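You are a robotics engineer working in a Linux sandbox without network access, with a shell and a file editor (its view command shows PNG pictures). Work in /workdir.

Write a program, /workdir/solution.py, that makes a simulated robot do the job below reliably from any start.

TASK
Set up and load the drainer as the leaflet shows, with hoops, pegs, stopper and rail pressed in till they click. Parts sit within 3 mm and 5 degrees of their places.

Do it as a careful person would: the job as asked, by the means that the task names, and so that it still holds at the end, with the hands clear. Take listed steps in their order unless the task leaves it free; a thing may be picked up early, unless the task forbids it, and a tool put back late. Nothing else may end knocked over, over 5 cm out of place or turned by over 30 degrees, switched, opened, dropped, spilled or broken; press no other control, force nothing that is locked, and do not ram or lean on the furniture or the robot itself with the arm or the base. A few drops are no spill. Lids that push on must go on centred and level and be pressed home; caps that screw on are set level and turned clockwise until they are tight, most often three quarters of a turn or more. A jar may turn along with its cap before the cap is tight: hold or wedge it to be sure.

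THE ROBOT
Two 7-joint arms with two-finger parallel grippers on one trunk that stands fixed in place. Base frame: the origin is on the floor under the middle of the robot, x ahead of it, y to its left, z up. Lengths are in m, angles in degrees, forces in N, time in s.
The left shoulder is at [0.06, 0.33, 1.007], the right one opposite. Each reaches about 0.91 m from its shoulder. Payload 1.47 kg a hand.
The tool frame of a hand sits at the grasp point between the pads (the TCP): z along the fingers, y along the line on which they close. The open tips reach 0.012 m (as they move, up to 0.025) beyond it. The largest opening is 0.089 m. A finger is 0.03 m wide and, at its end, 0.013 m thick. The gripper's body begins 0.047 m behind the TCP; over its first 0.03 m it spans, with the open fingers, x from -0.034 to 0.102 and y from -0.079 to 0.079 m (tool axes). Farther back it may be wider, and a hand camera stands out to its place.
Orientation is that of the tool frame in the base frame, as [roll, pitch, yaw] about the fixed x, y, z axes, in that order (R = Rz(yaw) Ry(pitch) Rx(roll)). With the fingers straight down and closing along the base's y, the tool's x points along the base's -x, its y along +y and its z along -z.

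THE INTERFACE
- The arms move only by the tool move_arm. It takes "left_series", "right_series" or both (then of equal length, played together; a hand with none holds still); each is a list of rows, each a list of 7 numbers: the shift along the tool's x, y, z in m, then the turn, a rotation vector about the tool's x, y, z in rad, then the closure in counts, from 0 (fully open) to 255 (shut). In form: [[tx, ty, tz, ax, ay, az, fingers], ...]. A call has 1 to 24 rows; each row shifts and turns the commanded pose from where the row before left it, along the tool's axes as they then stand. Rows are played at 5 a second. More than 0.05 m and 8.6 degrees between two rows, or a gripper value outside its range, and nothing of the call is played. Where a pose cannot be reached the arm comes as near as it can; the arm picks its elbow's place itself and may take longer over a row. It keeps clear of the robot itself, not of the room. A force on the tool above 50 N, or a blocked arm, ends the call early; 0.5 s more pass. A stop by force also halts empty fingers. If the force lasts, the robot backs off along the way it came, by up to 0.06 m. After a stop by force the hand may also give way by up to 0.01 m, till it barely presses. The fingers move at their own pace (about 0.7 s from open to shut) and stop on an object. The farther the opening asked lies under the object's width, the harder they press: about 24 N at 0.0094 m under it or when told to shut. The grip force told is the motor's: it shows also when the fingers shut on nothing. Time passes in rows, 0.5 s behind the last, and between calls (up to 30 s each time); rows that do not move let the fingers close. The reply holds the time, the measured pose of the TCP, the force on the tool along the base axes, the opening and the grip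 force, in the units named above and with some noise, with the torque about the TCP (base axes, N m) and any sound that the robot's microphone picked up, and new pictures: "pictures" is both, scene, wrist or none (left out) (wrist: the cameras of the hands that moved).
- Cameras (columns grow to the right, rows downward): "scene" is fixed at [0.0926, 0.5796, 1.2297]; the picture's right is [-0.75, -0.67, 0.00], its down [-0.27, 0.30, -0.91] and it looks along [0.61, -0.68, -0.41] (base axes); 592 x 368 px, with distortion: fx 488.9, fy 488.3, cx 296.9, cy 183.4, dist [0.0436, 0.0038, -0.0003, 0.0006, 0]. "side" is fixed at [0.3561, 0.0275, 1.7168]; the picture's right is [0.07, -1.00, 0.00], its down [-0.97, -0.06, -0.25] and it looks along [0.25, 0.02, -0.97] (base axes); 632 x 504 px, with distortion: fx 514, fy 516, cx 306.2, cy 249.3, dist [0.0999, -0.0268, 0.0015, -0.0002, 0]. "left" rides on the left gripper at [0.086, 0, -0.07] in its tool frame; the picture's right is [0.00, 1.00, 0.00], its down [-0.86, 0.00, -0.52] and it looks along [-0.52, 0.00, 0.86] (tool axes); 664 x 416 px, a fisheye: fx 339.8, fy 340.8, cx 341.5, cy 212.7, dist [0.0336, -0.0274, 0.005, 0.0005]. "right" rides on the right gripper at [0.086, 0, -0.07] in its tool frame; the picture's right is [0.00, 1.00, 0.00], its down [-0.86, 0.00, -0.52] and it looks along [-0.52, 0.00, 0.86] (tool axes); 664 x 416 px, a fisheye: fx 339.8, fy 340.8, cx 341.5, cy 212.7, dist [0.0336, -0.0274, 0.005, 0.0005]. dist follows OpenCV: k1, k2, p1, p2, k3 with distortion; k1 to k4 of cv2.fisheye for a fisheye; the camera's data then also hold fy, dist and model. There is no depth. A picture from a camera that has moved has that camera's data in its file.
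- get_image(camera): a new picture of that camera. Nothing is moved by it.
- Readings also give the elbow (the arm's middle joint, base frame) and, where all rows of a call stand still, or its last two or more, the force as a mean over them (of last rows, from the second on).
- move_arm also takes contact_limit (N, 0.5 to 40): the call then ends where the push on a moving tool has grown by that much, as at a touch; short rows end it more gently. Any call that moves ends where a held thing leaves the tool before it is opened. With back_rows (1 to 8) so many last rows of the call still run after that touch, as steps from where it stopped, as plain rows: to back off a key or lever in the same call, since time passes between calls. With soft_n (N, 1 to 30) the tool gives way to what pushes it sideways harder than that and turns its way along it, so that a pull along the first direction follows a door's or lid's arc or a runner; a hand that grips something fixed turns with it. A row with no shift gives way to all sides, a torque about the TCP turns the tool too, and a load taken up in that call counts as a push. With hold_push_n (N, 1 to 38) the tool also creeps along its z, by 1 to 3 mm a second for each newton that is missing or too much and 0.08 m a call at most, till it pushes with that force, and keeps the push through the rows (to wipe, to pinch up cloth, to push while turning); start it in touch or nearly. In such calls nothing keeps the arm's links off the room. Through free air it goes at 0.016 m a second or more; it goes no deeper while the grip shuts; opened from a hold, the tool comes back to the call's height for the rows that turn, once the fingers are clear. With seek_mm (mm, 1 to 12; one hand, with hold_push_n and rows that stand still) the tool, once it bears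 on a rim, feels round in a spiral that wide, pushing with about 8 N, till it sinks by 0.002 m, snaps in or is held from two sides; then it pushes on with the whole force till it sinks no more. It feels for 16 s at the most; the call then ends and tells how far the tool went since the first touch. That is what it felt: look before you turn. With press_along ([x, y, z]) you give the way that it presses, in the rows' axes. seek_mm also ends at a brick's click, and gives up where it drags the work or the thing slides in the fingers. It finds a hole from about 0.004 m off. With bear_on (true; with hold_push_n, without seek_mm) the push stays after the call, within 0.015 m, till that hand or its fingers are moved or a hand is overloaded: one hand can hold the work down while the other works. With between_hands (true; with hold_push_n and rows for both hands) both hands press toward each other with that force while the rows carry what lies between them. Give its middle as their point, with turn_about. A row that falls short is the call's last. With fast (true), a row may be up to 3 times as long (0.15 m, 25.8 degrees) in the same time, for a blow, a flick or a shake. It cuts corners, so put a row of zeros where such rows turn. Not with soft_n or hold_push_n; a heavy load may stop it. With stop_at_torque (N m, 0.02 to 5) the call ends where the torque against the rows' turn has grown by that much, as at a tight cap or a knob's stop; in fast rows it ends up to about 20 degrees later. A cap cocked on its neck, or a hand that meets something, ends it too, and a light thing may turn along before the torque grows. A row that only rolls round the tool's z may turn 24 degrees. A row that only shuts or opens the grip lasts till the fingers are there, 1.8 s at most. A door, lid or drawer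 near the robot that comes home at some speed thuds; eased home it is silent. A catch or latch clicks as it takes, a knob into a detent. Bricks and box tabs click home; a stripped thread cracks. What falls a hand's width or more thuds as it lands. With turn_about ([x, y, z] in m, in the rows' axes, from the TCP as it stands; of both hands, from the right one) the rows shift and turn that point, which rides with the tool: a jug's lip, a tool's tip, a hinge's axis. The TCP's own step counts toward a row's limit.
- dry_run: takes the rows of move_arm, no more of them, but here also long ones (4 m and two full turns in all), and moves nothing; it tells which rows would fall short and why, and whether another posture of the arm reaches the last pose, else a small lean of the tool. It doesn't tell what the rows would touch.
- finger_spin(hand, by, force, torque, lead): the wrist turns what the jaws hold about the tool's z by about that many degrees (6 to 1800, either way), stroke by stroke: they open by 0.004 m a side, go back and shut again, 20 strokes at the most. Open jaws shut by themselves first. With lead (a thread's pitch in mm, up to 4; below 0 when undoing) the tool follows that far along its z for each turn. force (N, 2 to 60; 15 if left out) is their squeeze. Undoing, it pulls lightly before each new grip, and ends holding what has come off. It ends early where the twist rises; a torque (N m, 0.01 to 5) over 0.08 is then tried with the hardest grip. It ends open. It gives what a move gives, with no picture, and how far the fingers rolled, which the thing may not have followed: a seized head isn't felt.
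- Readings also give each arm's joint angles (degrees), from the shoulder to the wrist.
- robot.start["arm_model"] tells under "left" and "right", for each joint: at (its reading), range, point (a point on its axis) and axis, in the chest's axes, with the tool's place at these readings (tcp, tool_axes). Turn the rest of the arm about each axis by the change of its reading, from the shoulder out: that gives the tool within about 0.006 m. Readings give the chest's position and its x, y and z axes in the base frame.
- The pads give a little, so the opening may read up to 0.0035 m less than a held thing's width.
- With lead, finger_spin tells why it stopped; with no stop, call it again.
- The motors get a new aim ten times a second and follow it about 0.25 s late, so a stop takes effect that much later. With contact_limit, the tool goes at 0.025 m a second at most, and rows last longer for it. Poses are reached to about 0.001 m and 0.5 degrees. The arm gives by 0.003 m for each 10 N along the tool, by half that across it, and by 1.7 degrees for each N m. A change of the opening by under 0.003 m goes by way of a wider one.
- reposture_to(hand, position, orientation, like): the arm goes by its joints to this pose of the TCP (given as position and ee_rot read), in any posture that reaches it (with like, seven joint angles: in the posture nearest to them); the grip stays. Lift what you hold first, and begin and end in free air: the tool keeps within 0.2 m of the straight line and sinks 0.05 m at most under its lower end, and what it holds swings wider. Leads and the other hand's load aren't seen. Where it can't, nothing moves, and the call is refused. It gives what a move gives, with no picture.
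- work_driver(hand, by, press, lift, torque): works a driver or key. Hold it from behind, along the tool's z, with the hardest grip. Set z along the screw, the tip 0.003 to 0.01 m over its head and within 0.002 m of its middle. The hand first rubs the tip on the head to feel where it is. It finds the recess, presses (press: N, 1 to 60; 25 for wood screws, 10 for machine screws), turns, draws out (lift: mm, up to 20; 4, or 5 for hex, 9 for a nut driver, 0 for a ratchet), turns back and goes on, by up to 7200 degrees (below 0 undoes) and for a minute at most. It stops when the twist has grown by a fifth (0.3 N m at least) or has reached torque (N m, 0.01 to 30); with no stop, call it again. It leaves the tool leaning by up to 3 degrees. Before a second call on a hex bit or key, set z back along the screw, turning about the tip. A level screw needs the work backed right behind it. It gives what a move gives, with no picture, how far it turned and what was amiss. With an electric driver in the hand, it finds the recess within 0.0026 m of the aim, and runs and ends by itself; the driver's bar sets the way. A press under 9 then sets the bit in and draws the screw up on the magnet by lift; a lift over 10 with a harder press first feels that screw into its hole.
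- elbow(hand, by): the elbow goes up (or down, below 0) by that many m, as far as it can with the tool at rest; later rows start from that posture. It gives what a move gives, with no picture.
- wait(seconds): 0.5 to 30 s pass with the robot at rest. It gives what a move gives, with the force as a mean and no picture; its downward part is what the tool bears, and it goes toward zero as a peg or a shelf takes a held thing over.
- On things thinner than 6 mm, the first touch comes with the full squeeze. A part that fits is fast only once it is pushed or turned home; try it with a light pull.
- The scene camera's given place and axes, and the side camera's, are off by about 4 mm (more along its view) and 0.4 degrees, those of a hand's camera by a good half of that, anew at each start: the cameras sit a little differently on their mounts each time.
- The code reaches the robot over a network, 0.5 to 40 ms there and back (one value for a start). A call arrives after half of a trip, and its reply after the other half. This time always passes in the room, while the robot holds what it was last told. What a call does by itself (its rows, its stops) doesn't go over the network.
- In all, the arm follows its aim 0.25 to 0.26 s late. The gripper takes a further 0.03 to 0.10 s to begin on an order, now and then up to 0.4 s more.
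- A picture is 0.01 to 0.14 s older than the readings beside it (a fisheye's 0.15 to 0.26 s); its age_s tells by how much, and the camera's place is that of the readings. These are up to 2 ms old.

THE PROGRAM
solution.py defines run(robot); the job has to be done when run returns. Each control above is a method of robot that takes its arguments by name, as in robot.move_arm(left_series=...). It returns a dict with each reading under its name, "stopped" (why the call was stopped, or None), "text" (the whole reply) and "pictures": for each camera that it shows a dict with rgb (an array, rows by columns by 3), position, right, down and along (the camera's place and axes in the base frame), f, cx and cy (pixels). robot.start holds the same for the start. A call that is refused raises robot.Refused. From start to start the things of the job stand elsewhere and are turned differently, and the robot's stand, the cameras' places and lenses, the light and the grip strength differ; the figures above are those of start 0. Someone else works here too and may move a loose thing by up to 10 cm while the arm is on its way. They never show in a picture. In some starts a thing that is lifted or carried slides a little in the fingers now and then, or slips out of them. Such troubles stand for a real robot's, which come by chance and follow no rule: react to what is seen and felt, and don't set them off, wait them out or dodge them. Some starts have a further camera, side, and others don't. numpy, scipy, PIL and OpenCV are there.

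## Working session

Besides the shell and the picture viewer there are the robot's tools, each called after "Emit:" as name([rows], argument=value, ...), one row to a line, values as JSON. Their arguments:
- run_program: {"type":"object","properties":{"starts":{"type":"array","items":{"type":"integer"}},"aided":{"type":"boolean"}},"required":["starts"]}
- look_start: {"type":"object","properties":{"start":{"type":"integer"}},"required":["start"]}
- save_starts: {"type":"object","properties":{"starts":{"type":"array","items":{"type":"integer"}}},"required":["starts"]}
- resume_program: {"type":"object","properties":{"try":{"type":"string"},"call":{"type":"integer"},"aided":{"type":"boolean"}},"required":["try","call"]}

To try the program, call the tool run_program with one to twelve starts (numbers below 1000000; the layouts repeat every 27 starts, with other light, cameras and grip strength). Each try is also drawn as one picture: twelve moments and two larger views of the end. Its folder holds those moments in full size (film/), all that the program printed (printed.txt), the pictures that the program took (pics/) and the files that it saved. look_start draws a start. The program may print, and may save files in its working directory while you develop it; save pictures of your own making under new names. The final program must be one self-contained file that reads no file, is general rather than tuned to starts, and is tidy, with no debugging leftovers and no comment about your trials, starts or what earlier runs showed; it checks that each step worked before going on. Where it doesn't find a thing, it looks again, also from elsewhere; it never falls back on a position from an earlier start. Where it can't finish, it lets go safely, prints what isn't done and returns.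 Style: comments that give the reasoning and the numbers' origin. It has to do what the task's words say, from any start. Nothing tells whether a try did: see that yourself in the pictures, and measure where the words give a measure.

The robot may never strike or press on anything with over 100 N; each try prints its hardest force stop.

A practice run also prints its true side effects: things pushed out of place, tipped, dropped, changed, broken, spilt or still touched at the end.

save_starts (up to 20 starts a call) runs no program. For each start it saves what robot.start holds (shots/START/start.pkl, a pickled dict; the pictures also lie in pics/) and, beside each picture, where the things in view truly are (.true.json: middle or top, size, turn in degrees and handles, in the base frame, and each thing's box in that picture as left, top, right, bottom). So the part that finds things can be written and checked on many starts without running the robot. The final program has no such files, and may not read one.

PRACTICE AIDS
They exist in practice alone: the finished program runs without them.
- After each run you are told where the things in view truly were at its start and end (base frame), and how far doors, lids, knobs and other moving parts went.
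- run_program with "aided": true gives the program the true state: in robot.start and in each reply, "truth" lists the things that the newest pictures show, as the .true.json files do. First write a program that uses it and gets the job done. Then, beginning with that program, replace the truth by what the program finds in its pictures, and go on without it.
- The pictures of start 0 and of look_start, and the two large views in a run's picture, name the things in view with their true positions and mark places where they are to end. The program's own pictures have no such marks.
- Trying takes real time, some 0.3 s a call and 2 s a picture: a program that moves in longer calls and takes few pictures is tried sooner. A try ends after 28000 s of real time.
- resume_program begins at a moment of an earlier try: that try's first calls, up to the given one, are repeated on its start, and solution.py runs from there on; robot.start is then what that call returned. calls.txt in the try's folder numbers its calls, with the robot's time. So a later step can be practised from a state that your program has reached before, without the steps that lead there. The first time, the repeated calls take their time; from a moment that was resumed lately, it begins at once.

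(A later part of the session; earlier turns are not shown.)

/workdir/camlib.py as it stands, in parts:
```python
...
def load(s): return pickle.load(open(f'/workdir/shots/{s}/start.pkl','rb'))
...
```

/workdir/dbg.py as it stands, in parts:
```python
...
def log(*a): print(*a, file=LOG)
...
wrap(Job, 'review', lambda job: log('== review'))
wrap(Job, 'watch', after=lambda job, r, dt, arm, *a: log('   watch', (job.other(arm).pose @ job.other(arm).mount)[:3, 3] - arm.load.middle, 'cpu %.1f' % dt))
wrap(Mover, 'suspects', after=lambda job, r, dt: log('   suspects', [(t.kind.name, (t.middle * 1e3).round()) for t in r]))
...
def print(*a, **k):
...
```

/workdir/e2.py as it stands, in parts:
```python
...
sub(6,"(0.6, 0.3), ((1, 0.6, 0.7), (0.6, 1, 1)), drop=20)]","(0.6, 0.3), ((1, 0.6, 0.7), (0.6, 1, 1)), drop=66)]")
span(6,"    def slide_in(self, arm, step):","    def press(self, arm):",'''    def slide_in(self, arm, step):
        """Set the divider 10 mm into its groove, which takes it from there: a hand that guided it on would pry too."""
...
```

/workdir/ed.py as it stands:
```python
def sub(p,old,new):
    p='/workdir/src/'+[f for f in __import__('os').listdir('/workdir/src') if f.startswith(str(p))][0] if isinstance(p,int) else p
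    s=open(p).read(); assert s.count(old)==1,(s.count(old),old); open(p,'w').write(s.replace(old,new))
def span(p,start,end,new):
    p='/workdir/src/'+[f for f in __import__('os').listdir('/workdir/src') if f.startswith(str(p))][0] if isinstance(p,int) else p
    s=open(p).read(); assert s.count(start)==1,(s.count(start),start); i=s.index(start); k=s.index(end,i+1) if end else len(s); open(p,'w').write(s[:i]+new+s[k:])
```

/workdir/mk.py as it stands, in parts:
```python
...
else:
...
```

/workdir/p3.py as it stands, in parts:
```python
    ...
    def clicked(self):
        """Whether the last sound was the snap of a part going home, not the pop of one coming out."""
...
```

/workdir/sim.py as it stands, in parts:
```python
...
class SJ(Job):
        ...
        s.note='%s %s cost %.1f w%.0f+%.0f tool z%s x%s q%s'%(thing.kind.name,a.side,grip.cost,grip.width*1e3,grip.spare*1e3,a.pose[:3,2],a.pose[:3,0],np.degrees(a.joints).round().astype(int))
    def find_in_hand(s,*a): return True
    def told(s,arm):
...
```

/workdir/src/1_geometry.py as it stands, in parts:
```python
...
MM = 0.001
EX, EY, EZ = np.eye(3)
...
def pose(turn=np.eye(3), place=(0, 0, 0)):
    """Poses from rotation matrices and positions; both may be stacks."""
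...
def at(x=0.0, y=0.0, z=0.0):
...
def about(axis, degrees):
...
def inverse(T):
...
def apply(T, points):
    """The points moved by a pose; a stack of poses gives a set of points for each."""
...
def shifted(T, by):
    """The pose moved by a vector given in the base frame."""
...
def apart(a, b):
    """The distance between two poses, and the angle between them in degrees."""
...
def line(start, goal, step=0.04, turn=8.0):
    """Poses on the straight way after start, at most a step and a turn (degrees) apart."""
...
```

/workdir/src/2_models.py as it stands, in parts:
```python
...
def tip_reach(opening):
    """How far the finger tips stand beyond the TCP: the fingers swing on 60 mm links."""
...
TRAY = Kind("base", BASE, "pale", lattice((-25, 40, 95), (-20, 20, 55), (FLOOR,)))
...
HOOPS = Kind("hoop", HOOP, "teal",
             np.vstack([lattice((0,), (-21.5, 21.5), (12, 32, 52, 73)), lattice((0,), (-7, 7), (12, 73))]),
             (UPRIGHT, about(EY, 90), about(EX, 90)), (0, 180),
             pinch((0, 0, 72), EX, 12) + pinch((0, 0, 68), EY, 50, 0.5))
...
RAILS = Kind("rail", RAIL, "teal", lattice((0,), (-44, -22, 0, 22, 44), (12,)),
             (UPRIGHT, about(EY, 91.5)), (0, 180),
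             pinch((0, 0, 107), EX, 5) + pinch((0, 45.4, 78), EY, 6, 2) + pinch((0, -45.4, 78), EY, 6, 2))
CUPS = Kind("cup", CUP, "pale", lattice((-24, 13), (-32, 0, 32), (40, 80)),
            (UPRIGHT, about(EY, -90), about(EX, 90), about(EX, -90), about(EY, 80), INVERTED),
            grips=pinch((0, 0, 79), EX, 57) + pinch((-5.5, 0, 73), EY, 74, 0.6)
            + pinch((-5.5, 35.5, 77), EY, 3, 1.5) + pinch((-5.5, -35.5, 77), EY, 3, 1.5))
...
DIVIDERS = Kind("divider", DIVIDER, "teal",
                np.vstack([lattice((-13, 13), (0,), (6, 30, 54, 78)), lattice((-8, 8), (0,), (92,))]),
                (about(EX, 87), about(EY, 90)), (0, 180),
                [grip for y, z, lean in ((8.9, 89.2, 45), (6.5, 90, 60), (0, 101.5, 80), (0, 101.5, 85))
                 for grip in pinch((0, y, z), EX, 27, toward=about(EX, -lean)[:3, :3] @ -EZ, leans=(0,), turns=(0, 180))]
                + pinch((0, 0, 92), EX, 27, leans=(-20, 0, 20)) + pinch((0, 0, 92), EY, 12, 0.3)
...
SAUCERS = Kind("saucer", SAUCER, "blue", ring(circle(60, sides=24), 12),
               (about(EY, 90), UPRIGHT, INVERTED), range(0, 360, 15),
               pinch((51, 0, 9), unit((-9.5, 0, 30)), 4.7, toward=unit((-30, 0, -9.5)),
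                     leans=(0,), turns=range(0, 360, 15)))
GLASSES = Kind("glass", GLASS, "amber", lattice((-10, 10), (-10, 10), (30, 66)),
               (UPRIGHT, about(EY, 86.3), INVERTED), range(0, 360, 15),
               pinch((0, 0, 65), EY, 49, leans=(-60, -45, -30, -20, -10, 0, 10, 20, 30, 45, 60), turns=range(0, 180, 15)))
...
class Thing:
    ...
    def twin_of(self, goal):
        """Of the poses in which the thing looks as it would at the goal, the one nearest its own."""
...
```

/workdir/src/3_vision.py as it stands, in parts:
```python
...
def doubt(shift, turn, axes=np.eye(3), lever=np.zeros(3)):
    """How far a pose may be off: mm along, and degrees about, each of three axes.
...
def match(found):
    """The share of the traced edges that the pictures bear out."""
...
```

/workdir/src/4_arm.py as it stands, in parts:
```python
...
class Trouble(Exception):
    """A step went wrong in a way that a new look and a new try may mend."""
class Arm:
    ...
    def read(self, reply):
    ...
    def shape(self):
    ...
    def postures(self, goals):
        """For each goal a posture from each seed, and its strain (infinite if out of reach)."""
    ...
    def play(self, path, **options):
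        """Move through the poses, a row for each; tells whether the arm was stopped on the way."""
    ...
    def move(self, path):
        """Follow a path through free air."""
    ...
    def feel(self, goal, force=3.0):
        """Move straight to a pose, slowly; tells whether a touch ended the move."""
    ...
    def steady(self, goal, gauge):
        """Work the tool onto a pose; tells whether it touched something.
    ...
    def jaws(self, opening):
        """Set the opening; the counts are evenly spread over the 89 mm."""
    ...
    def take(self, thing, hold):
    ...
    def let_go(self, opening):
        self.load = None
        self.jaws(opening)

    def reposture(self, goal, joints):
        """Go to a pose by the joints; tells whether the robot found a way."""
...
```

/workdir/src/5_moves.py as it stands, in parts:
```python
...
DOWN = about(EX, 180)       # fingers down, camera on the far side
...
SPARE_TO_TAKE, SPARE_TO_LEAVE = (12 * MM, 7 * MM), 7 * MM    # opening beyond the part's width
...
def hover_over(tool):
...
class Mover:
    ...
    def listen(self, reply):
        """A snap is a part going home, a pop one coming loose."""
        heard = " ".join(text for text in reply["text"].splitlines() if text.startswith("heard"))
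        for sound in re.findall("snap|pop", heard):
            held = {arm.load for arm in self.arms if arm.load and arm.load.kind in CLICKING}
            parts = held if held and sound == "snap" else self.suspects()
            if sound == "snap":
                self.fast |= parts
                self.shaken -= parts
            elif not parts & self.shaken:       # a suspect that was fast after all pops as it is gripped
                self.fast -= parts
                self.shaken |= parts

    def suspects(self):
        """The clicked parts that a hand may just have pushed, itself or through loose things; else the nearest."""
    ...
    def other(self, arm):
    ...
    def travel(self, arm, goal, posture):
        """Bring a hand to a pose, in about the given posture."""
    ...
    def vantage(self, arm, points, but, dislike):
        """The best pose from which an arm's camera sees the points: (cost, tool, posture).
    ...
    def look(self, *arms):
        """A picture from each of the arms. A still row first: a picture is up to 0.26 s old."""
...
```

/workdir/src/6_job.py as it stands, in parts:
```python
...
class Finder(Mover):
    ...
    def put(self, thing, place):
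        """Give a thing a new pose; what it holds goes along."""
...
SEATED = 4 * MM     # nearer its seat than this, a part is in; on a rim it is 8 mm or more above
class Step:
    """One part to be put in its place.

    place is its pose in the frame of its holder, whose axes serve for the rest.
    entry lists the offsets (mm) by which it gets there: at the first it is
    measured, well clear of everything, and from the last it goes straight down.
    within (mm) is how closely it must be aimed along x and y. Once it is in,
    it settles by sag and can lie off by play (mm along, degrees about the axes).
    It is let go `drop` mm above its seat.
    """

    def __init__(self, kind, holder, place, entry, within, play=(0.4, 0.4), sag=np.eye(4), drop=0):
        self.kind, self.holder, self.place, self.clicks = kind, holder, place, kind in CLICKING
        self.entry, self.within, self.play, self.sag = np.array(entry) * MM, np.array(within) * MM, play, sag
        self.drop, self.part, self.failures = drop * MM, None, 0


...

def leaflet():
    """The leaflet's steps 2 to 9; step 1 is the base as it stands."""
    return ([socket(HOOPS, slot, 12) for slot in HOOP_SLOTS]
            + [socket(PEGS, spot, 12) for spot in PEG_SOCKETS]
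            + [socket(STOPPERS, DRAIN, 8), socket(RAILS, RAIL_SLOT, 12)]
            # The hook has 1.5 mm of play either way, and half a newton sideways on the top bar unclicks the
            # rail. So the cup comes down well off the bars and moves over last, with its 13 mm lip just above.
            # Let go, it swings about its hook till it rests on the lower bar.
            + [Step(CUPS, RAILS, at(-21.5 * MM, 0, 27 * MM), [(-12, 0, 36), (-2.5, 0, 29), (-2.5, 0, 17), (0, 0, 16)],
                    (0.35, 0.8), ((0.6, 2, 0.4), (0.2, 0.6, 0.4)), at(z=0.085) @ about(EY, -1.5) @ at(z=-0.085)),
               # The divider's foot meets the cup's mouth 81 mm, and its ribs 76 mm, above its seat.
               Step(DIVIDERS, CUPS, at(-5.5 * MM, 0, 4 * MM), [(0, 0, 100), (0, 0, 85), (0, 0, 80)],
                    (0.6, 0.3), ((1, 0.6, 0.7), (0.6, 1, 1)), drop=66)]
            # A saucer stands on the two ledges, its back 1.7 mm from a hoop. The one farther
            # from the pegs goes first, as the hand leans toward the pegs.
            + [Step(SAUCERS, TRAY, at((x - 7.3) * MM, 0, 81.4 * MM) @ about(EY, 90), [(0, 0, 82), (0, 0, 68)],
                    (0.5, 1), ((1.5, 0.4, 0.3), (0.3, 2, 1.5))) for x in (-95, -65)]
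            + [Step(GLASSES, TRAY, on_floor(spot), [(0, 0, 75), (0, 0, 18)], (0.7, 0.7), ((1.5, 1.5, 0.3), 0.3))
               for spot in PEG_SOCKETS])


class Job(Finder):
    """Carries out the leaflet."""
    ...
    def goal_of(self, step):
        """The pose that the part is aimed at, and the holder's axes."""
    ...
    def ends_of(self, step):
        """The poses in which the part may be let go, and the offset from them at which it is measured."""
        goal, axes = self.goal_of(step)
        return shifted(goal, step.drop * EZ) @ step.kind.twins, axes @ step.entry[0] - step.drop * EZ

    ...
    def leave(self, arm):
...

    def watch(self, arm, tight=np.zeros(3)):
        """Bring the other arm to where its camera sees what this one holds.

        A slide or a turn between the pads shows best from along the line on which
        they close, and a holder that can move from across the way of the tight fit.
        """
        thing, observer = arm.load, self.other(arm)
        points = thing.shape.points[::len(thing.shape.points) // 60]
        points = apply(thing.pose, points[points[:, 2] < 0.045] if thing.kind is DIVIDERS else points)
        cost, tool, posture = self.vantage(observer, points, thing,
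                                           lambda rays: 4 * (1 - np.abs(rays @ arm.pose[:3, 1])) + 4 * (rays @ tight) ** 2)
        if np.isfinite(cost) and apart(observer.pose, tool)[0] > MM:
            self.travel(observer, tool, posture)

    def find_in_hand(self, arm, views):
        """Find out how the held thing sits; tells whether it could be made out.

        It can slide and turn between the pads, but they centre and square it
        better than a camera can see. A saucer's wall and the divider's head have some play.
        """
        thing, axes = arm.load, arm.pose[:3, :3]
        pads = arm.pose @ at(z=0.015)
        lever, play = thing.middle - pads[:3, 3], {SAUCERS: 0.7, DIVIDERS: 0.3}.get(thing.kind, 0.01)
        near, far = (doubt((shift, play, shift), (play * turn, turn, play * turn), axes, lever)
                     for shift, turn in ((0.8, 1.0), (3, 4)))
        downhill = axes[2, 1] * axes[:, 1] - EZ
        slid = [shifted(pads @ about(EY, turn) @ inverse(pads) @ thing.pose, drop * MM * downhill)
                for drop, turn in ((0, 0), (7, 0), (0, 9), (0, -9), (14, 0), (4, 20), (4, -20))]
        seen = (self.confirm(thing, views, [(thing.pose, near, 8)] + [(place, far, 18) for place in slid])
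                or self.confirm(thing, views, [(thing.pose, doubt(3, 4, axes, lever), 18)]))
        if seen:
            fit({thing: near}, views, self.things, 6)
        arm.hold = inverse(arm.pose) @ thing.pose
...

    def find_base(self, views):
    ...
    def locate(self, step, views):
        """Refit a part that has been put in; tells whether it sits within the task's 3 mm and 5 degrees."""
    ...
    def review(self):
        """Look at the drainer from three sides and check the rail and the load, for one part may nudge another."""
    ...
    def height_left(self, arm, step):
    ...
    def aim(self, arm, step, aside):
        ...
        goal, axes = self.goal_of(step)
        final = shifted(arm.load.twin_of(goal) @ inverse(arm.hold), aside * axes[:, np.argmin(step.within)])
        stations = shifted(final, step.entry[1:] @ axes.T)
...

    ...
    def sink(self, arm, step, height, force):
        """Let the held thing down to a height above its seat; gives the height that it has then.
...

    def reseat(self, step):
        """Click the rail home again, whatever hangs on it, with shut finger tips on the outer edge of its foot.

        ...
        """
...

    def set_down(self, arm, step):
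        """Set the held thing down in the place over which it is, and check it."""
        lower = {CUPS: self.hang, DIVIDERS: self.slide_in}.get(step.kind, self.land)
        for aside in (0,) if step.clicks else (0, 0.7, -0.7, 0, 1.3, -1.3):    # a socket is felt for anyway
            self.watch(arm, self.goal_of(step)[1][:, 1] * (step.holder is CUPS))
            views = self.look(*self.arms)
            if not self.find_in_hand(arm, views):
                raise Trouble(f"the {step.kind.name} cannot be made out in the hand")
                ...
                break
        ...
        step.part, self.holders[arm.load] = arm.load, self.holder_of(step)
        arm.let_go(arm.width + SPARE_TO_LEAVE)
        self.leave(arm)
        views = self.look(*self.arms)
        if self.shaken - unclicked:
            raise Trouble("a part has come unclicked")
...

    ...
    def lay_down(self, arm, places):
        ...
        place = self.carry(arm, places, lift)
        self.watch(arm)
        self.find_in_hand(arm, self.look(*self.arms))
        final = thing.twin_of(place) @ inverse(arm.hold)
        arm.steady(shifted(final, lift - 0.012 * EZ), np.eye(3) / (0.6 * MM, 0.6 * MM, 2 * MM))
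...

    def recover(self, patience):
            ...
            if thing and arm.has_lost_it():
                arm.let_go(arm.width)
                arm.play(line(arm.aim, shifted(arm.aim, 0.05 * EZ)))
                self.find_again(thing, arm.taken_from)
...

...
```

View /workdir/v/a.png

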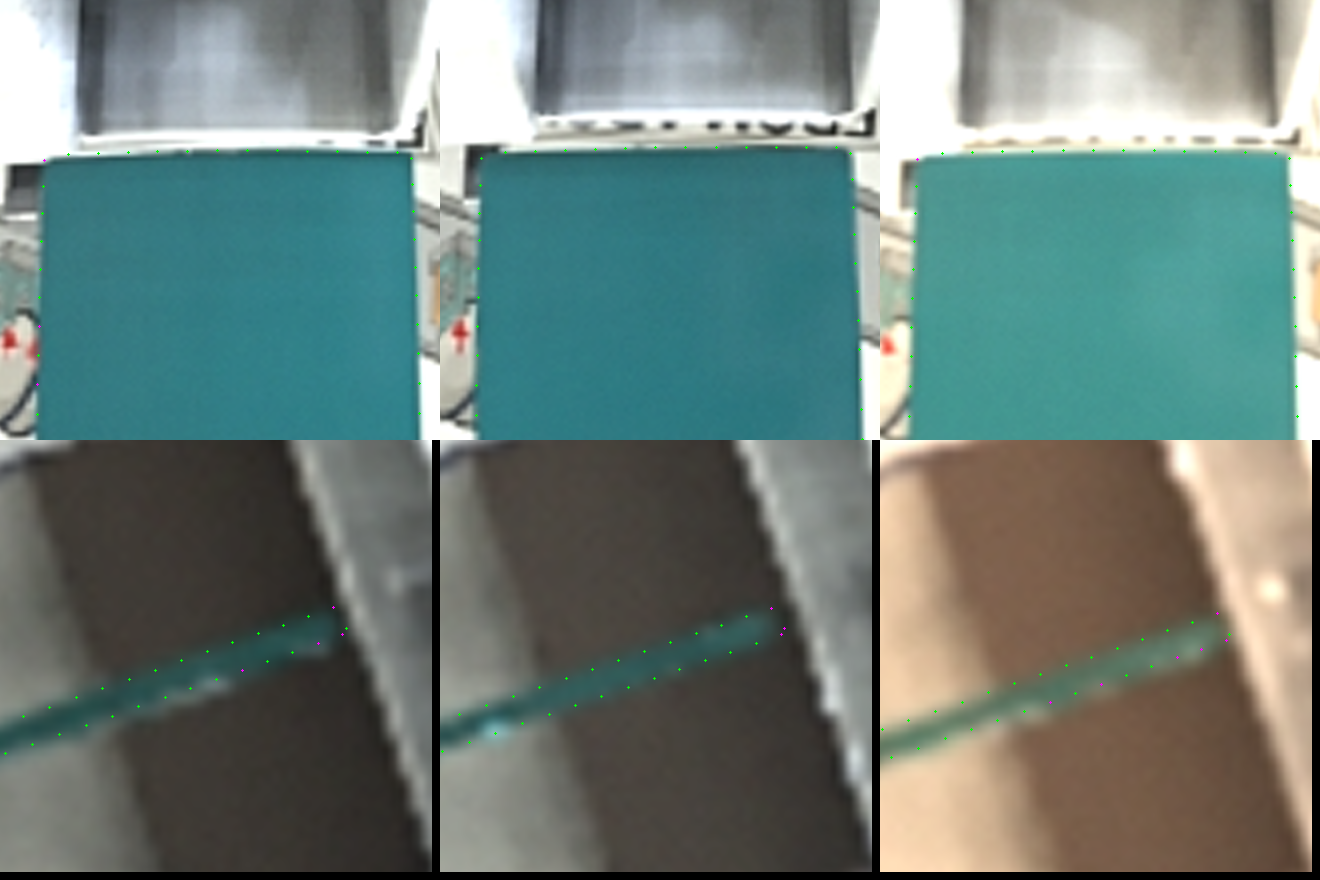

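```bash
cd /workdir && sed -n '/== step 2 hoop call 110/,/== step 1 hoop call 163/p' runs/037_start12/log.txt | sed 's/array//g; s/  */ /g' | cut -c1-190 | grep -v "n[0-9]* p.*F.*w[68][0-9]\.[0-9] *$" | tail -62
```

```text
 fit base match 0.75 tint 0.80 n[107, 116] moved [-0.2 -0.2 0.3] 0.1deg err[-0. -0.6 1.1] tilt 0.0/0 cpu 0.4
 #126 t269 l n3 c3.0 p[701.1 48.5 856.6] e[-0. 1.3 -0. ] F[0 0 0] w49.5 
 #127 t270 l n1 c3.0 p[701.5 48.5 853.8] e[ 0.4 1.3 -0.8] F[0 0 0] w49.5 
 #128 t270 l n1 c3.0 p[700.9 46.9 855.2] e[-0.2 -0.3 0.6] F[ 0 0 -1] w49.5 
 aim hoop True [ 0.2 -0.7 15.6]
 #129 t274 l n19 c2.5 p[701.7 47.1 839.4] F[0 1 0] w49.5 TOUCH17 
 #130 t276 l n12 c13 p[701.7 47.4 838.3] F[0 1 2] w49.5 TOUCH6 
 #131 t278 l n12 c18 p[701.9 46.2 838.1] F[0 1 1] w49.5 TOUCH8 
 press False
 land hoop False [ 0.8 0.3 -1.5]
 #132 t280 l n1 p[702.6 47.2 865.5] e[ 0.7 1. -1.8] F[0 0 0] w49.5 
 #133 t280 l n1 p[700.9 48.4 865.2] e[-0.2 0.8 -2.1] F[ 0 1 -1] w49.5 
>> the hoop will not go into its place
== step 2 hoop call 133 t280
 #134 t282 l n5 p[701.3 48.4 865.7] e[ 0.2 1.2 -1.9] F[0 0 0] w49.5 
 watch [-0.3 0. 0.05] cpu 0.7
 #135 t284 l n1 p[701.2 48.6 865.9] e[ 0.1 1.4 -1.7] F[0 0 0] w49.5 
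 fit hoop match 0.78 tint 0.81 n[41, 7] moved [ 0. 0.5 -0.3] 0.6deg err[ 0.5 -0.7 -1.1] tilt 0.6/0 cpu 0.7
 fit base match 0.74 tint 0.80 n[112, 116] moved [ 0.5 -0.2 0.3] 0.1deg err[ 0.6 -0.6 1.2] tilt 0.0/0 cpu 0.4
 #136 t286 l n3 c3.0 p[701.4 48.5 853.9] e[ 0.1 1.5 -3.2] F[ 0 0 -1] w49.5 
 #137 t287 l n1 c3.0 p[701.6 47.2 854.7] e[ 0.3 0.2 -0.4] F[1 1 0] w49.5 
 #138 t288 l n1 c3.0 p[701. 46.9 855.1] e[-0.3 -0.1 0. ] F[0 0 0] w49.5 
 aim hoop True [-0.2 -0.4 15. ]
 #139 t292 l n19 c2.5 p[701.1 47.3 839.4] F[1 0 0] w49.5 TOUCH16 
 #140 t294 l n12 c13 p[700.9 47.2 838.1] F[ 0 -1 0] w49.5 TOUCH6 heard: snap
 press True
 land hoop True [-0.5 -0.4 -2. ]
 #141 t295 l n2 p[700.3 47.1 838.3] e[-0.6 -0.1 0.2] F[1 0 0] w56.3 heard: pop
 suspects [('hoop', ([701., 45., 798.])), ('hoop', ([701., 74., 800.]))]
 #142 t296 l n5 p[698.6 50.4 907.7] e[-1.7 -1.7 -0.1] F[ 0 0 -1] w56.3 
 #143 t297 l n1 p[698.7 50.7 907.3] e[-1.6 -1.4 -0.5] F[0 0 1] w56.3 
>> a part has come unclicked
== step 1 hoop call 143 t297
 fetch hoop left cost 0.8 w50+12 z[-0. -0.17 -0.98] x[-0. -0.98 0.17]
 #144 t299 l n5 p[699.3 80. 907.7] e[-2. -0.6 -1. ] F[0 0 1] w56.3 
 fit hoop match 0.85 tint 0.69 n[24] moved [-0.1 -0.3 -0.1] 0.4deg err[ 0.2 -0.8 0.8] tilt 0.3/0 cpu 0.1
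 #147 t304 l n10 c3.0 p[700.6 79.4 863.3] e[-0.9 -0.8 -0.3] F[-1 0 0] w61.9 
 #148 t305 l n5 c3.0 p[700.9 75.4 842.3] e[-0.5 -1.2 -0.6] F[0 0 0] w61.9 
 #149 t306 l n1 c3.0 p[701.4 74.9 838.9] e[-0. -1. -0.] F[1 0 0] w61.9 
 #150 t307 l n1 c3.0 p[700.7 75.8 838.7] e[-0.7 -0.1 -0.2] F[-1 1 0] w61.9 
 #151 t308 l n2 p[701. 75.9 838.9] e[-0.4 0. -0. ] F[-1 -1 0] w49.9 heard: pop
 suspects [('hoop', ([701., 45., 798.])), ('hoop', ([701., 74., 800.]))]
 #152 t309 l n3 p[701.2 75.9 850.9] e[-0.2 0. -0. ] F[ 0 0 -1] w49.9 
 #153 t312 l n6 p[702.7 77.4 867.5] e[1.4 1.1 0.5] F[1 0 0] w49.9 
 watch [-0.3 -0.03 0.05] cpu 0.7
 #154 t314 l n1 p[702.7 77.4 866.6] e[ 1.4 1.1 -0.4] F[-1 0 0] w49.9 
 fit hoop match 0.80 tint 0.77 n[41, 12] moved [ 0. 0.6 -0.6] 0.5deg err[-0.4 -0.7 -0.1] tilt 0.6/0 cpu 0.7
 fit base match 0.73 tint 0.77 n[114, 117] moved [-0.2 0.2 0. ] 0.0deg err[ 0.1 -0.3 1. ] tilt 0.0/0 cpu 0.3
 #155 t316 l n3 c3.0 p[701.5 76. 856.8] e[ 0.3 -0. 0.1] F[ 0 -1 0] w49.9 
 #156 t317 l n1 c3.0 p[700.9 75.5 854.1] e[-0.3 -0.5 -0.6] F[ 0 -1 0] w49.9 
 #157 t318 l n1 c3.0 p[701.2 75.8 854.3] e[-0. -0.2 -0.4] F[0 0 0] w49.9 
 aim hoop True [ 0.4 -0.5 14.6]
 #158 t320 l n19 c2.5 p[701.4 76.4 849.7] F[0 0 0] w49.9 TOUCH9 
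 #159 t338 l n5 h4 s3 p[697.7 77. 839.8] e[-3.7 0.6 -9.9] F[0 1 4] w49.9 
 #160 t340 l n12 c13 p[698.1 76.3 838.6] F[0 0 0] w49.6 TOUCH6 
 #161 t342 l n12 c18 p[698.2 76.4 838.5] F[0 1 1] w49.6 TOUCH8 
 press False
 land hoop False [ 0.8 -3. -1.2]
 #162 t343 l n1 p[696.6 75.6 866.5] e[-1.6 -0.8 -0.1] F[0 0 1] w49.6 
 #163 t344 l n1 p[700.5 76.2 867.4] e[-2.2 -1.2 0.8] F[ 0 -1 0] w49.6 
>> the hoop will not go into its place
== step 1 hoop call 163 t344
```

```bash
cd /workdir && cat > t47.py <<'EOF'
import glob,re,collections,sys
C=collections.defaultdict(lambda:[0,0,0,0,0])
for f in sorted(glob.glob('runs/0[23]*/log.txt')+glob.glob('runs/0[4-9]*/log.txt')):
    if f<'runs/'+sys.argv[1]: continue
    L=open(f).read().splitlines(); g=None
    for i,l in enumerate(L):
        m=re.search(r'fetch (\w+) (\w+) cost \S+ w(\d+)',l)
        if m: g=(m[1],m[3])
        m=re.match(r'\s+land (hoop|peg|stopper|rail) (\w+)',l)
        if m:
            c=C[g]; c[0]+=1; c[1]+=m[2]=='False'; c[2]+=m[2]=='True' and 'pop' in L[i+1]; c[3]+=any(' s3 ' in x for x in L[i-5:i]); c[4]+='press False' in L[i-1]
for k,v in sorted(C.items(),key=str): print(k,'n %d fail %d releasepop %d seek %d noclick %d'%tuple(v))
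EOF
python3 t47.py 025
```

```text
('hoop', '12') n 7 fail 0 releasepop 0 seek 1 noclick 0
('hoop', '50') n 24 fail 3 releasepop 3 seek 6 noclick 3
('peg', '14') n 8 fail 0 releasepop 0 seek 2 noclick 0
('rail', '5') n 9 fail 0 releasepop 0 seek 2 noclick 0
('stopper', '18') n 10 fail 6 releasepop 0 seek 3 noclick 6
```

```bash
cd /workdir && cat > e3.py <<'EOF'
from ed import *
# sounds
sub(5,'''            parts = held if held and sound == "snap" else self.suspects()
''','''            parts = (held if sound == "snap" else held & self.fast) or self.suspects()
''')
sub(4,'''        self.load = None
        self.jaws(opening)
''','''        self.jaws(opening)
        self.load = None
''')
sub(6,'''                arm.let_go(arm.width)
''','''                arm.load = None
''')
# saucer
sub(6,"    It is let go `drop` mm above its seat.\n","    It enters turned by slant and is let go `drop` mm above its seat.\n")
sub(6,"play=(0.4, 0.4), sag=np.eye(4), drop=0):","play=(0.4, 0.4), sag=np.eye(4), slant=np.eye(4), drop=0):")
sub(6,"self.drop, self.part, self.failures = drop * MM, None, 0","self.slant, self.drop, self.part, self.failures = slant, drop * MM, None, 0")
sub(6,"def leaflet():",'''def tipped(forward, degrees):
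    """A standing saucer with its lower edge so many mm, and its top so many degrees, toward its hollow side."""
    return at(57 * MM, 0, (14 + forward) * MM) @ about(EY, degrees) @ at(-57 * MM, 0, -14 * MM)


def leaflet():''')
span(6,"            # A saucer stands on the two ledges","            + [Step(GLASSES",'''            # A saucer stands on the two ledges and leans back on a hoop. Upright, it passes the hoops with 2 mm
            # to spare, and a graze unclicks them. Tipped forward, it has the next hoop's top in its hollow
            # and 4 mm to spare. So the one farther from the pegs goes first.
            + [Step(SAUCERS, TRAY, at((x - 7.3) * MM, 0, 81.4 * MM) @ about(EY, 90), [(0, 0, 82), (0, 0, 68)],
                    (0.7, 1), ((1, 0.4, 0.3), (0.3, 1.5, 1.5)), tipped(0.5, -2.3), tipped(-2.5, 10)) for x in (-95, -65)]
''')
sub(6,"return shifted(goal, step.drop * EZ) @ step.kind.twins,","return shifted(goal @ step.slant, step.drop * EZ) @ step.kind.twins,")
sub(6,"final = shifted(arm.load.twin_of(goal) @ inverse(arm.hold), aside","final = shifted(arm.load.twin_of(goal @ step.slant) @ inverse(arm.hold), aside")
sub(6,"    def press(self, arm):",'''    def tilt_in(self, arm, step):
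        """Let the saucer down between the hoops, and right it just above the ledges."""
        upright = arm.load.twin_of(self.goal_of(step)[0] @ tipped(0.5, 2)) @ inverse(arm.hold)
        if self.sink(arm, step, 12 * MM, 3) < 16 * MM and not arm.feel(shifted(upright, 3 * MM * EZ)):
            arm.play(line(arm.aim, shifted(upright, -6 * MM * EZ), 1.2 * MM), contact_limit=2)
        return self.height_left(arm, step) < SEATED

    def press(self, arm):''')
sub(6,"{CUPS: self.hang, DIVIDERS: self.slide_in}","{CUPS: self.hang, DIVIDERS: self.slide_in, SAUCERS: self.tilt_in}")
# watching
span(6,"    def watch(self, arm, tight","    def find_in_hand",'''    def watch(self, arm, line_of_sight, weight):
        """Bring the other arm to where its camera sees what this one holds, if it can along the given line."""
        thing, observer = arm.load, self.other(arm)
        points = thing.shape.points[::len(thing.shape.points) // 60]
        points = apply(thing.pose, points[points[:, 2] < 0.045] if thing.kind is DIVIDERS else points)
        cost, tool, posture = self.vantage(observer, points, thing, lambda rays: weight * (1 - np.abs(rays @ line_of_sight)))
        if np.isfinite(cost) and apart(observer.pose, tool)[0] > MM:
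            self.travel(observer, tool, posture)

    def show(self, arm, closely=False):
        """Pictures of what an arm holds, by both cameras.

        A slide or a turn between the pads shows best from along the line on which they close.
        The twist of a thin plate shows only from a little to either side of its edge.
        """
        if not closely:
            self.watch(arm, arm.pose[:3, 1], 4)
            return self.look(*self.arms)
        views = []
        for turn, arms in ((-20, [self.other(arm)]), (20, self.arms)):
            self.watch(arm, (arm.load.pose @ about(EZ, turn))[:3, 0], 20)
            views += self.look(*arms)
        return views

''')
sub(6,'''            self.watch(arm, self.goal_of(step)[1][:, 1] * (step.holder is CUPS))
            views = self.look(*self.arms)
''','''            views = self.show(arm, step.kind is DIVIDERS)
''')
sub(6,'''        self.watch(arm)
        self.find_in_hand(arm, self.look(*self.arms))
''','''        self.find_in_hand(arm, self.show(arm))
''')
span(6,"        lever, play = thing.middle - pads[:3, 3]","        downhill =",'''        lever, (play, twist) = thing.middle - pads[:3, 3], {SAUCERS: (0.7, 0.7), DIVIDERS: (0.3, 1.2)}.get(thing.kind, (0.01, 0.01))
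        near, far = (doubt((shift, play, shift), (twist * turn, turn, twist * turn), axes, lever)
                     for shift, turn in ((0.8, 1.0), (3, 4)))
''')
# clicking again
span(6,"    def reseat(self, step):","    def set_down(self",'''    def click_again(self, arm, step, tool):
        """Grip a part that stands unclicked in its socket, press it and let go, till it stays clicked.

        A part that is held under strain pops loose as the fingers open.
        """
        for _ in range(8):
            if step.part in self.fast:
                break
            arm.feel(tool)
            arm.steady(tool, np.eye(3) / (0.5 * MM, 0.5 * MM, 2 * MM))
            arm.jaws(0)
            arm.take(step.part, inverse(arm.pose) @ step.part.twin_of(self.goal_of(step)[0]))
            self.press(arm)
            arm.let_go(arm.width + SPARE_TO_LEAVE)

    def reseat(self, step):
        """Click the rail home again, whatever hangs on it, by the top of a post.

        The fingers keep 3 mm from the cup, and open wide enough for a post that leans by 16 mm.
        """
        def grips():
            return np.array([self.goal_of(step)[0] @ twin @ at(0, 55 * MM, 108 * MM + tip_reach(5 * MM)) @ about(EZ, turn) @ DOWN
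                             for twin in RAILS.twins for turn in (90, -90)])

        choices = [(strain, arm, k, posture) for arm in self.arms for k, grip in enumerate(grips())
                   for posture, strain in zip(*arm.postures(hover_over(grip)))]
        _, arm, k, posture = min(choices, key=lambda choice: choice[0])
        self.travel(arm, hover_over(grips()[k]), posture)
        arm.jaws(0.05)
        self.find_base(self.look(arm))
        self.click_again(arm, step, grips()[k])
        self.leave(arm)
        if step.part in self.shaken:
            step.part = None
            raise Trouble("the rail will not click where it stands")
        self.put(step.part, self.goal_of(step)[0])
        self.review()

''')
sub(6,'''        arm.let_go(arm.width + SPARE_TO_LEAVE)
        self.leave(arm)
        views = self.look(*self.arms)
''','''        seated = shifted(arm.pose, (arm.load.twin_of(self.goal_of(step)[0]) - arm.load.pose)[:3, 3] * (1, 1, 0))
        arm.let_go(arm.width + SPARE_TO_LEAVE)
        if step.clicks:
            self.click_again(arm, step, seated)
        self.leave(arm)
        views = self.look(*self.arms)
''')
EOF
python3 e3.py && cat > x8.py <<'EOF'
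def truth_of(job,*names):
    return [(t['name'][-5:],np.round(np.array(t['centre'])*1e3).astype(int).tolist(),t.get('tilt')) for t in (job.robot.truth or []) if t['name'] in names]
_work=Job.work
def work(job):
    _work(job)
    if job.steps[0].kind is HOOPS: return
    step=job.steps[0]; rail=step.part; job.review=lambda:0
    for n in range(100):
        seat,axes=job.goal_of(step)
        tool=seat@at(0.012,55*MM,108*MM+tip_reach(0))@about(EZ,90)@DOWN; R=min(job.arms,key=lambda a:a.postures(tool)[1].min())
        P,S=R.postures(hover_over(tool)); job.travel(R,hover_over(tool),P[np.argmin(S)]); R.jaws(0); tool=shifted(tool,0.008*axes[:,0]); R.move(line(R.aim,tool,0.02))
        for k in range(14):
            R.play(shifted(R.aim,-2*MM*axes[:,0])[None])
            if rail not in job.fast: break
        R.move(line(R.aim,tool,0.02)); job.leave(R); job.look(R)
        log('## nudged',k,rail in job.fast,truth_of(job,'steel rail')); n0=job.robot.n
        try: job.reseat(step)
        except Trouble as e: log('>>',e); step.part=rail
        job.look(R); log('## reseat',rail in job.fast,job.robot.n-n0,truth_of(job,'steel rail','hooked cutlery cup','cup divider'))
Job.work=work
EOF
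sed -i "s/^wrap(Job, 'watch', after=lambda job, r, dt, arm, \*a:/wrap(Job, 'watch', after=lambda job, r, dt, arm, *a:/" dbg.py; export OMP_NUM_THREADS=1 OPENBLAS_NUM_THREADS=1; timeout 500 python3 sim.py 0 2 2>&1 | tail
```

```text
0 done 13 t 535 rep 6 cpu 123 arms 0.003 hooL0.1 hooL0.7 hooL0.9 pegL0.2 pegL0.1 stoR0.6 raiR0.0 cupR1.2 divR2.3 sauL0.2 sauL0.2 glaR1.7 glaR0.5
```

```bash
cd /workdir; export OMP_NUM_THREADS=1 OPENBLAS_NUM_THREADS=1; (timeout 400 python3 -u sim.py 2 > o1.txt 2>&1 &) ; EXP=x8.py LIMIT=650 PER="12:0,1,2,9,10 2:0,1,2,9,10 5:0,1,2,9,10 9:6,7,8 18:6,7,8" python3 mk.py
```

```text
(no output)
```

Emit:
run_program(starts=[12,2,9,18], aided=true)

```text
start 12: the program ran to its end; ended at 358 s after 163 calls; force stops 0; side effects: none; picture: runs/038_start12/film.png
truly, at the start (base frame, m): drainer base middle [0.701, -0.005, 0.767], turned -90.0 degrees; hooked cutlery cup middle [0.635, -0.267, 0.796], turned 113.0 degrees; cup divider middle [0.553, -0.192, 0.756], turned -79.0 degrees; saucer middle [0.716, 0.191, 0.813], turned -90.0 degrees; saucer middle [0.716, 0.256, 0.813], turned -90.0 degrees; amber tea glass middle [0.571, 0.185, 0.788], turned -90.0 degrees; amber tea glass middle [0.571, 0.275, 0.788], turned -90.0 degrees; saucer hoop middle [0.561, 0.105, 0.791], turned -90.0 degrees; saucer hoop middle [0.561, 0.06, 0.791], turned -90.0 degrees; saucer hoop middle [0.561, 0.015, 0.791], turned -90.0 degrees; orange peg middle [0.561, -0.035, 0.781], turned -90.0 degrees; orange peg middle [0.561, -0.08, 0.781], turned -90.0 degrees; black drain stopper middle [0.527, -0.063, 0.764], turned 148.0 degrees; steel rail middle [0.711, -0.19, 0.812], turned -90.0 degrees; yellow dish cloth middle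 [0.746, -0.464, 0.762]; bamboo linen crate middle [0.75, -0.49, 0.765], turned -90.0 degrees
truly, at the end (base frame, m): drainer base middle [0.701, -0.005, 0.767], turned -90.0 degrees; hooked cutlery cup middle [0.635, -0.267, 0.796], turned 113.0 degrees; cup divider middle [0.553, -0.192, 0.756], turned -79.0 degrees; saucer middle [0.701, 0.091, 0.833], turned -7.0 degrees; saucer middle [0.701, 0.061, 0.833], turned -9.0 degrees; amber tea glass middle [0.571, 0.185, 0.788], turned -90.0 degrees; amber tea glass middle [0.571, 0.275, 0.788], turned -90.0 degrees; saucer hoop middle [0.701, 0.045, 0.799], turned -90.0 degrees; saucer hoop middle [0.701, 0.075, 0.799], turned -90.0 degrees; saucer hoop middle [0.701, 0.105, 0.799], turned -90.0 degrees; orange peg middle [0.561, -0.035, 0.781], turned -90.0 degrees; orange peg middle [0.561, -0.08, 0.781], turned -90.0 degrees; black drain stopper middle [0.527, -0.063, 0.764], turned 148.0 degrees; steel rail middle [0.711, -0.19, 0.812], turned -90.0 degrees; red checked tea towel middle [0.69, 0.488, 0.759]; yellow dish cloth middle [0.746, -0.464, 0.762]
The drainer is set up and loaded.

start 2: the program ran to its end; ended at 347 s after 143 calls; force stops 0; side effects: none; picture: runs/038_start2/film.png
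truly, at the start (base frame, m): drainer base middle [0.701, 0.045, 0.767], turned -90.0 degrees; hooked cutlery cup middle [0.686, -0.226, 0.796], turned 32.0 degrees; cup divider middle [0.597, -0.166, 0.756], turned -177.0 degrees; saucer middle [0.716, 0.241, 0.813], turned -90.0 degrees; saucer middle [0.716, 0.306, 0.813], turned -89.0 degrees; amber tea glass middle [0.571, 0.235, 0.788], turned -90.0 degrees; amber tea glass middle [0.571, 0.325, 0.788], turned -90.0 degrees; saucer hoop middle [0.561, 0.155, 0.791], turned -90.0 degrees; saucer hoop middle [0.561, 0.11, 0.791], turned -90.0 degrees; saucer hoop middle [0.561, 0.065, 0.791], turned -90.0 degrees; orange peg middle [0.561, 0.015, 0.781], turned -90.0 degrees; orange peg middle [0.561, -0.03, 0.781], turned -90.0 degrees; black drain stopper middle [0.635, 0.203, 0.764], turned -173.0 degrees; steel rail middle [0.711, -0.14, 0.812], turned -90.0 degrees; brown parts board middle [0.656, 0.045, 0.778], turned -90.0 degrees; red checked tea towel middle [0.69, 0.538, 0.759]
truly, at the end (base frame, m): drainer base middle [0.701, 0.045, 0.767], turned -90.0 degrees; hooked cutlery cup middle [0.686, -0.226, 0.796], turned 32.0 degrees; cup divider middle [0.597, -0.166, 0.756], turned -177.0 degrees; saucer middle [0.701, 0.142, 0.833], turned -86.0 degrees; saucer middle [0.701, 0.112, 0.833], turned -84.0 degrees; amber tea glass middle [0.571, 0.235, 0.788], turned -90.0 degrees; amber tea glass middle [0.571, 0.325, 0.788], turned -90.0 degrees; saucer hoop middle [0.701, 0.095, 0.799], turned -90.0 degrees; saucer hoop middle [0.701, 0.125, 0.799], turned -90.0 degrees; saucer hoop middle [0.701, 0.155, 0.799], turned -90.0 degrees; orange peg middle [0.561, 0.015, 0.781], turned -90.0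 degrees; orange peg middle [0.561, -0.03, 0.781], turned -90.0 degrees; black drain stopper middle [0.635, 0.203, 0.764], turned -173.0 degrees; steel rail middle [0.711, -0.14, 0.812], turned -90.0 degrees; red checked tea towel middle [0.69, 0.538, 0.759]; yellow dish cloth middle [0.746, -0.414, 0.762]
The drainer is set up and loaded.

start 9: the program ran to its end; ended at 344 s after 144 calls; force stops 0; side effects: none; picture: runs/038_start9/film.png
truly, at the start (base frame, m): drainer base middle [0.701, -0.005, 0.767], turned -90.0 degrees; hooked cutlery cup middle [0.662, -0.301, 0.796], turned 79.0 degrees; cup divider middle [0.58, -0.168, 0.756], turned -156.0 degrees; saucer middle [0.716, 0.191, 0.813], turned -90.0 degrees; saucer middle [0.716, 0.256, 0.813], turned -90.0 degrees; amber tea glass middle [0.571, 0.185, 0.788], turned -90.0 degrees; amber tea glass middle [0.571, 0.275, 0.788], turned -90.0 degrees; saucer hoop middle [0.561, 0.105, 0.791], turned -90.0 degrees; saucer hoop middle [0.561, 0.06, 0.791], turned -90.0 degrees; saucer hoop middle [0.561, 0.015, 0.791], turned -90.0 degrees; orange peg middle [0.561, -0.035, 0.781], turned -90.0 degrees; orange peg middle [0.561, -0.08, 0.781], turned -90.0 degrees; black drain stopper middle [0.531, -0.07, 0.764], turned -174.0 degrees; steel rail middle [0.711, -0.19, 0.812], turned -90.0 degrees; brown parts board middle [0.656, -0.005, 0.778], turned -90.0 degrees; yellow dish cloth middle [0.746, -0.464, 0.762]
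truly, at the end (base frame, m): drainer base middle [0.701, -0.005, 0.767], turned -90.0 degrees; hooked cutlery cup middle [0.716, -0.101, 0.831], turned -90.0 degrees; cup divider middle [0.716, -0.094, 0.841], turned 89.0 degrees; saucer middle [0.716, 0.191, 0.813], turned -90.0 degrees; saucer middle [0.716, 0.256, 0.813], turned -90.0 degrees; amber tea glass middle [0.571, 0.185, 0.788], turned -90.0 degrees; amber tea glass middle [0.571, 0.275, 0.788], turned -90.0 degrees; saucer hoop middle [0.561, 0.105, 0.791], turned -90.0 degrees; saucer hoop middle [0.561, 0.06, 0.791], turned -90.0 degrees; saucer hoop middle [0.561, 0.015, 0.791], turned -90.0 degrees; orange peg middle [0.561, -0.035, 0.781], turned -90.0 degrees; orange peg middle [0.561, -0.08, 0.781], turned -90.0 degrees; black drain stopper middle [0.531, -0.07, 0.764], turned -174.0 degrees; steel rail middle [0.716, -0.122, 0.82], turned -90.0 degrees; red checked tea towel middle [0.69, 0.488, 0.759]; yellow dish cloth middle [0.746, -0.464, 0.762]
cup: the cup has unclicked a part
the left arm finds no way
The drainer is set up and loaded.

start 18: the program ran to its end; ended at 572 s after 214 calls; force stops 0; side effects: none; picture: runs/038_start18/film.png
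truly, at the start (base frame, m): drainer base middle [0.701, 0.045, 0.767], turned -90.0 degrees; hooked cutlery cup middle [0.671, -0.2, 0.796], turned -176.0 degrees; cup divider middle [0.577, -0.098, 0.756], turned 137.0 degrees; saucer middle [0.716, 0.241, 0.813], turned -90.0 degrees; saucer middle [0.716, 0.306, 0.813], turned -90.0 degrees; amber tea glass middle [0.571, 0.235, 0.788], turned -90.0 degrees; amber tea glass middle [0.571, 0.325, 0.788], turned -90.0 degrees; saucer hoop middle [0.561, 0.155, 0.791], turned -90.0 degrees; saucer hoop middle [0.561, 0.11, 0.791], turned -90.0 degrees; saucer hoop middle [0.561, 0.065, 0.791], turned -90.0 degrees; orange peg middle [0.561, 0.015, 0.781], turned -90.0 degrees; orange peg middle [0.561, -0.03, 0.781], turned -90.0 degrees; black drain stopper middle [0.603, 0.007, 0.764], turned 167.0 degrees; steel rail middle [0.711, -0.14, 0.812], turned -90.0 degrees; brown parts board middle [0.656, 0.045, 0.778], turned -90.0 degrees
truly, at the end (base frame, m): drainer base middle [0.701, 0.045, 0.767], turned -90.0 degrees; hooked cutlery cup middle [0.715, -0.051, 0.831], turned -90.0 degrees; cup divider middle [0.715, -0.044, 0.841], turned 90.0 degrees; saucer middle [0.716, 0.241, 0.813], turned -90.0 degrees; saucer middle [0.716, 0.306, 0.813], turned -90.0 degrees; amber tea glass middle [0.571, 0.235, 0.788], turned -90.0 degrees; amber tea glass middle [0.571, 0.325, 0.788], turned -90.0 degrees; saucer hoop middle [0.561, 0.155, 0.791], turned -90.0 degrees; saucer hoop middle [0.561, 0.11, 0.791], turned -90.0 degrees; saucer hoop middle [0.561, 0.065, 0.791], turned -90.0 degrees; orange peg middle [0.561, 0.015, 0.781], turned -90.0 degrees; orange peg middle [0.561, -0.03, 0.781], turned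 -90.0 degrees; black drain stopper middle [0.603, 0.007, 0.764], turned 167.0 degrees; steel rail middle [0.716, -0.072, 0.82], turned -90.0 degrees; red checked tea towel middle [0.69, 0.538, 0.759]; yellow dish cloth middle [0.746, -0.414, 0.762]
divider: the divider has unclicked a part
the left arm finds no way
The drainer is set up and loaded.
```

```bash
cd /workdir; cut -c1-200 o1.txt | tail -8; cat > lg.sh <<'EOF'
for d in runs/$1_start*; do echo "--- $d"; grep -h "${2:-pop\|^##\|^>>\|suspects\|sink div\|sink cup\|Error\|locate.*False}" $d/log.txt | sed 's/array//g; s/  */ /g' | cut -c1-${3:-170}; done
EOF
sh lg.sh 038 'pop\|^##\|^>>\|suspects\|sink\|locate sa\|Error\|press False'
```

```text
   peg left cost 0.1 w14+12 tool z[ 0.15 -0.09 -0.98] x[ 0.85 -0.49  0.17] q[ 43  27 -11 109   8  35  -3] -> z [ 0.15 -0.09 -0.98] x [ 0.85 -0.49  0.17] [ 34  39 -11  84  11  47 -10] obs 2 [-0.07 -0.2
   stopper left cost 1.8 w18+7 tool z[ 0.17  0.02 -0.98] x[0.98 0.12 0.17] q[ 33  30 -21 110  12  33  13] -> z [ 0.17 -0.   -0.98] x [0.98 0.   0.17] [ 45  47 -17  77   8  49  29] obs 2 [-0.3  -0.    
   rail right cost 0.0 w5+12 tool z[ 0.17 -0.   -0.98] x[0.98 0.   0.17] q[  9  38  12  80 -13  53  24] -> z [ 0.17 -0.   -0.98] x [0.98 0.   0.17] [ 15  44  12  66 -14  62  29] obs 2 [-0.07  0.27  0.
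   cup right cost 1.4 w57+12 tool z[-0.09  0.15 -0.98] x[-0.52  0.84  0.17] q[   5   43    2   74    8   68 -119] -> z [ 0.17 -0.   -0.98] x [0.98 0.   0.17] [ 35  49 -19  59  11  65  20] obs 2 [0.   
   divider right cost 2.4 w27+12 tool z[ 0.   -0.03 -1.  ] x[-0.05  1.   -0.03] q[ 26  33  -4 101   1  46 -71] -> z [ 1.    0.   -0.09] x [ 0.09 -0.    1.  ] [ 78  56 -52 110  47 -38  11] obs 2 [-0.08
   saucer left cost 0.1 w5+12 tool z[ 0.25  0.29 -0.93] x[0.97 0.   0.26] q[ 17  32  -3  91 -24  49  31] -> z [ 0.25  0.46 -0.85] x [ 0.97 -0.04  0.25] [ 31  39  -3  66 -30  78  37] obs 2 [-0.1  -0.36
   saucer left cost 0.3 w5+12 tool z[ 0.24  0.29 -0.93] x[0.97 0.02 0.26] q[ 11  29  -4  95 -24  46  26] -> z [ 0.25  0.46 -0.85] x [ 0.97 -0.04  0.25] [ 32  44  -1  58 -31  82  38] obs 2 [-0.1  -0.33
glass: no grip on the glass is within reach
--- runs/038_start12
 #87 t210 l n2 p[701.3 48.6 838.3] e[0. 2.1 0.1] F[1 0 0] w56.9 heard: pop
 #97 t219 l n2 p[702. 46.2 838.1] e[ 1. 0.4 -0.3] F[0 0 0] w56.0 heard: pop
 press False
 sink saucer [ 4.8 -0.2 12.8]
 locate saucer True 2.1 mm 1.7 deg
 sink saucer [ 7.2 -0.4 11.2]
 locate saucer True 2.2 mm 2.1 deg
 locate saucer True 1.7 mm 2.2 deg
 locate saucer True 1.6 mm 3.2 deg
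>> The drainer is set up and loaded.
--- runs/038_start18
 sink cup [ 1.2 -0. 0.3]
 #131 t394 r n1 c2 p[694.1 -42.1 930.1] F[0 0 0] w36.9 TOUCH1 heard: pop
 suspects [('rail', ([716., -72., 821.]))]
 sink divider [ 0.9 -0.5 76.2]
>> divider: the divider has unclicked a part
 sink divider [ 0.5 -0.8 66. ]
>> the left arm finds no way
>> The drainer is set up and loaded.
--- runs/038_start2
 sink saucer [10.2 -1.3 11.5]
 locate saucer True 2.3 mm 2.3 deg
 sink saucer [ 7.5 -0.2 11.2]
 locate saucer True 1.5 mm 1.7 deg
 locate saucer True 2.0 mm 3.1 deg
 locate saucer True 1.8 mm 2.7 deg
>> The drainer is set up and loaded.
--- runs/038_start9
 #60 t159 r n1 c3.0 p[ 714.6 -101.4 892.4] e[ 0. -0.7 0.4] F[ 0 -1 0] w56.7 heard: pop
 suspects [('rail', ([ 716., -122., 821.]))]
>> cup: the cup has unclicked a part
 suspects [('rail', ([ 716., -122., 820.]))]
 sink cup [ 0.3 -0. 0.5]
 sink divider [-0.5 -0.4 65.8]
>> the left arm finds no way
>> The drainer is set up and loaded.
```

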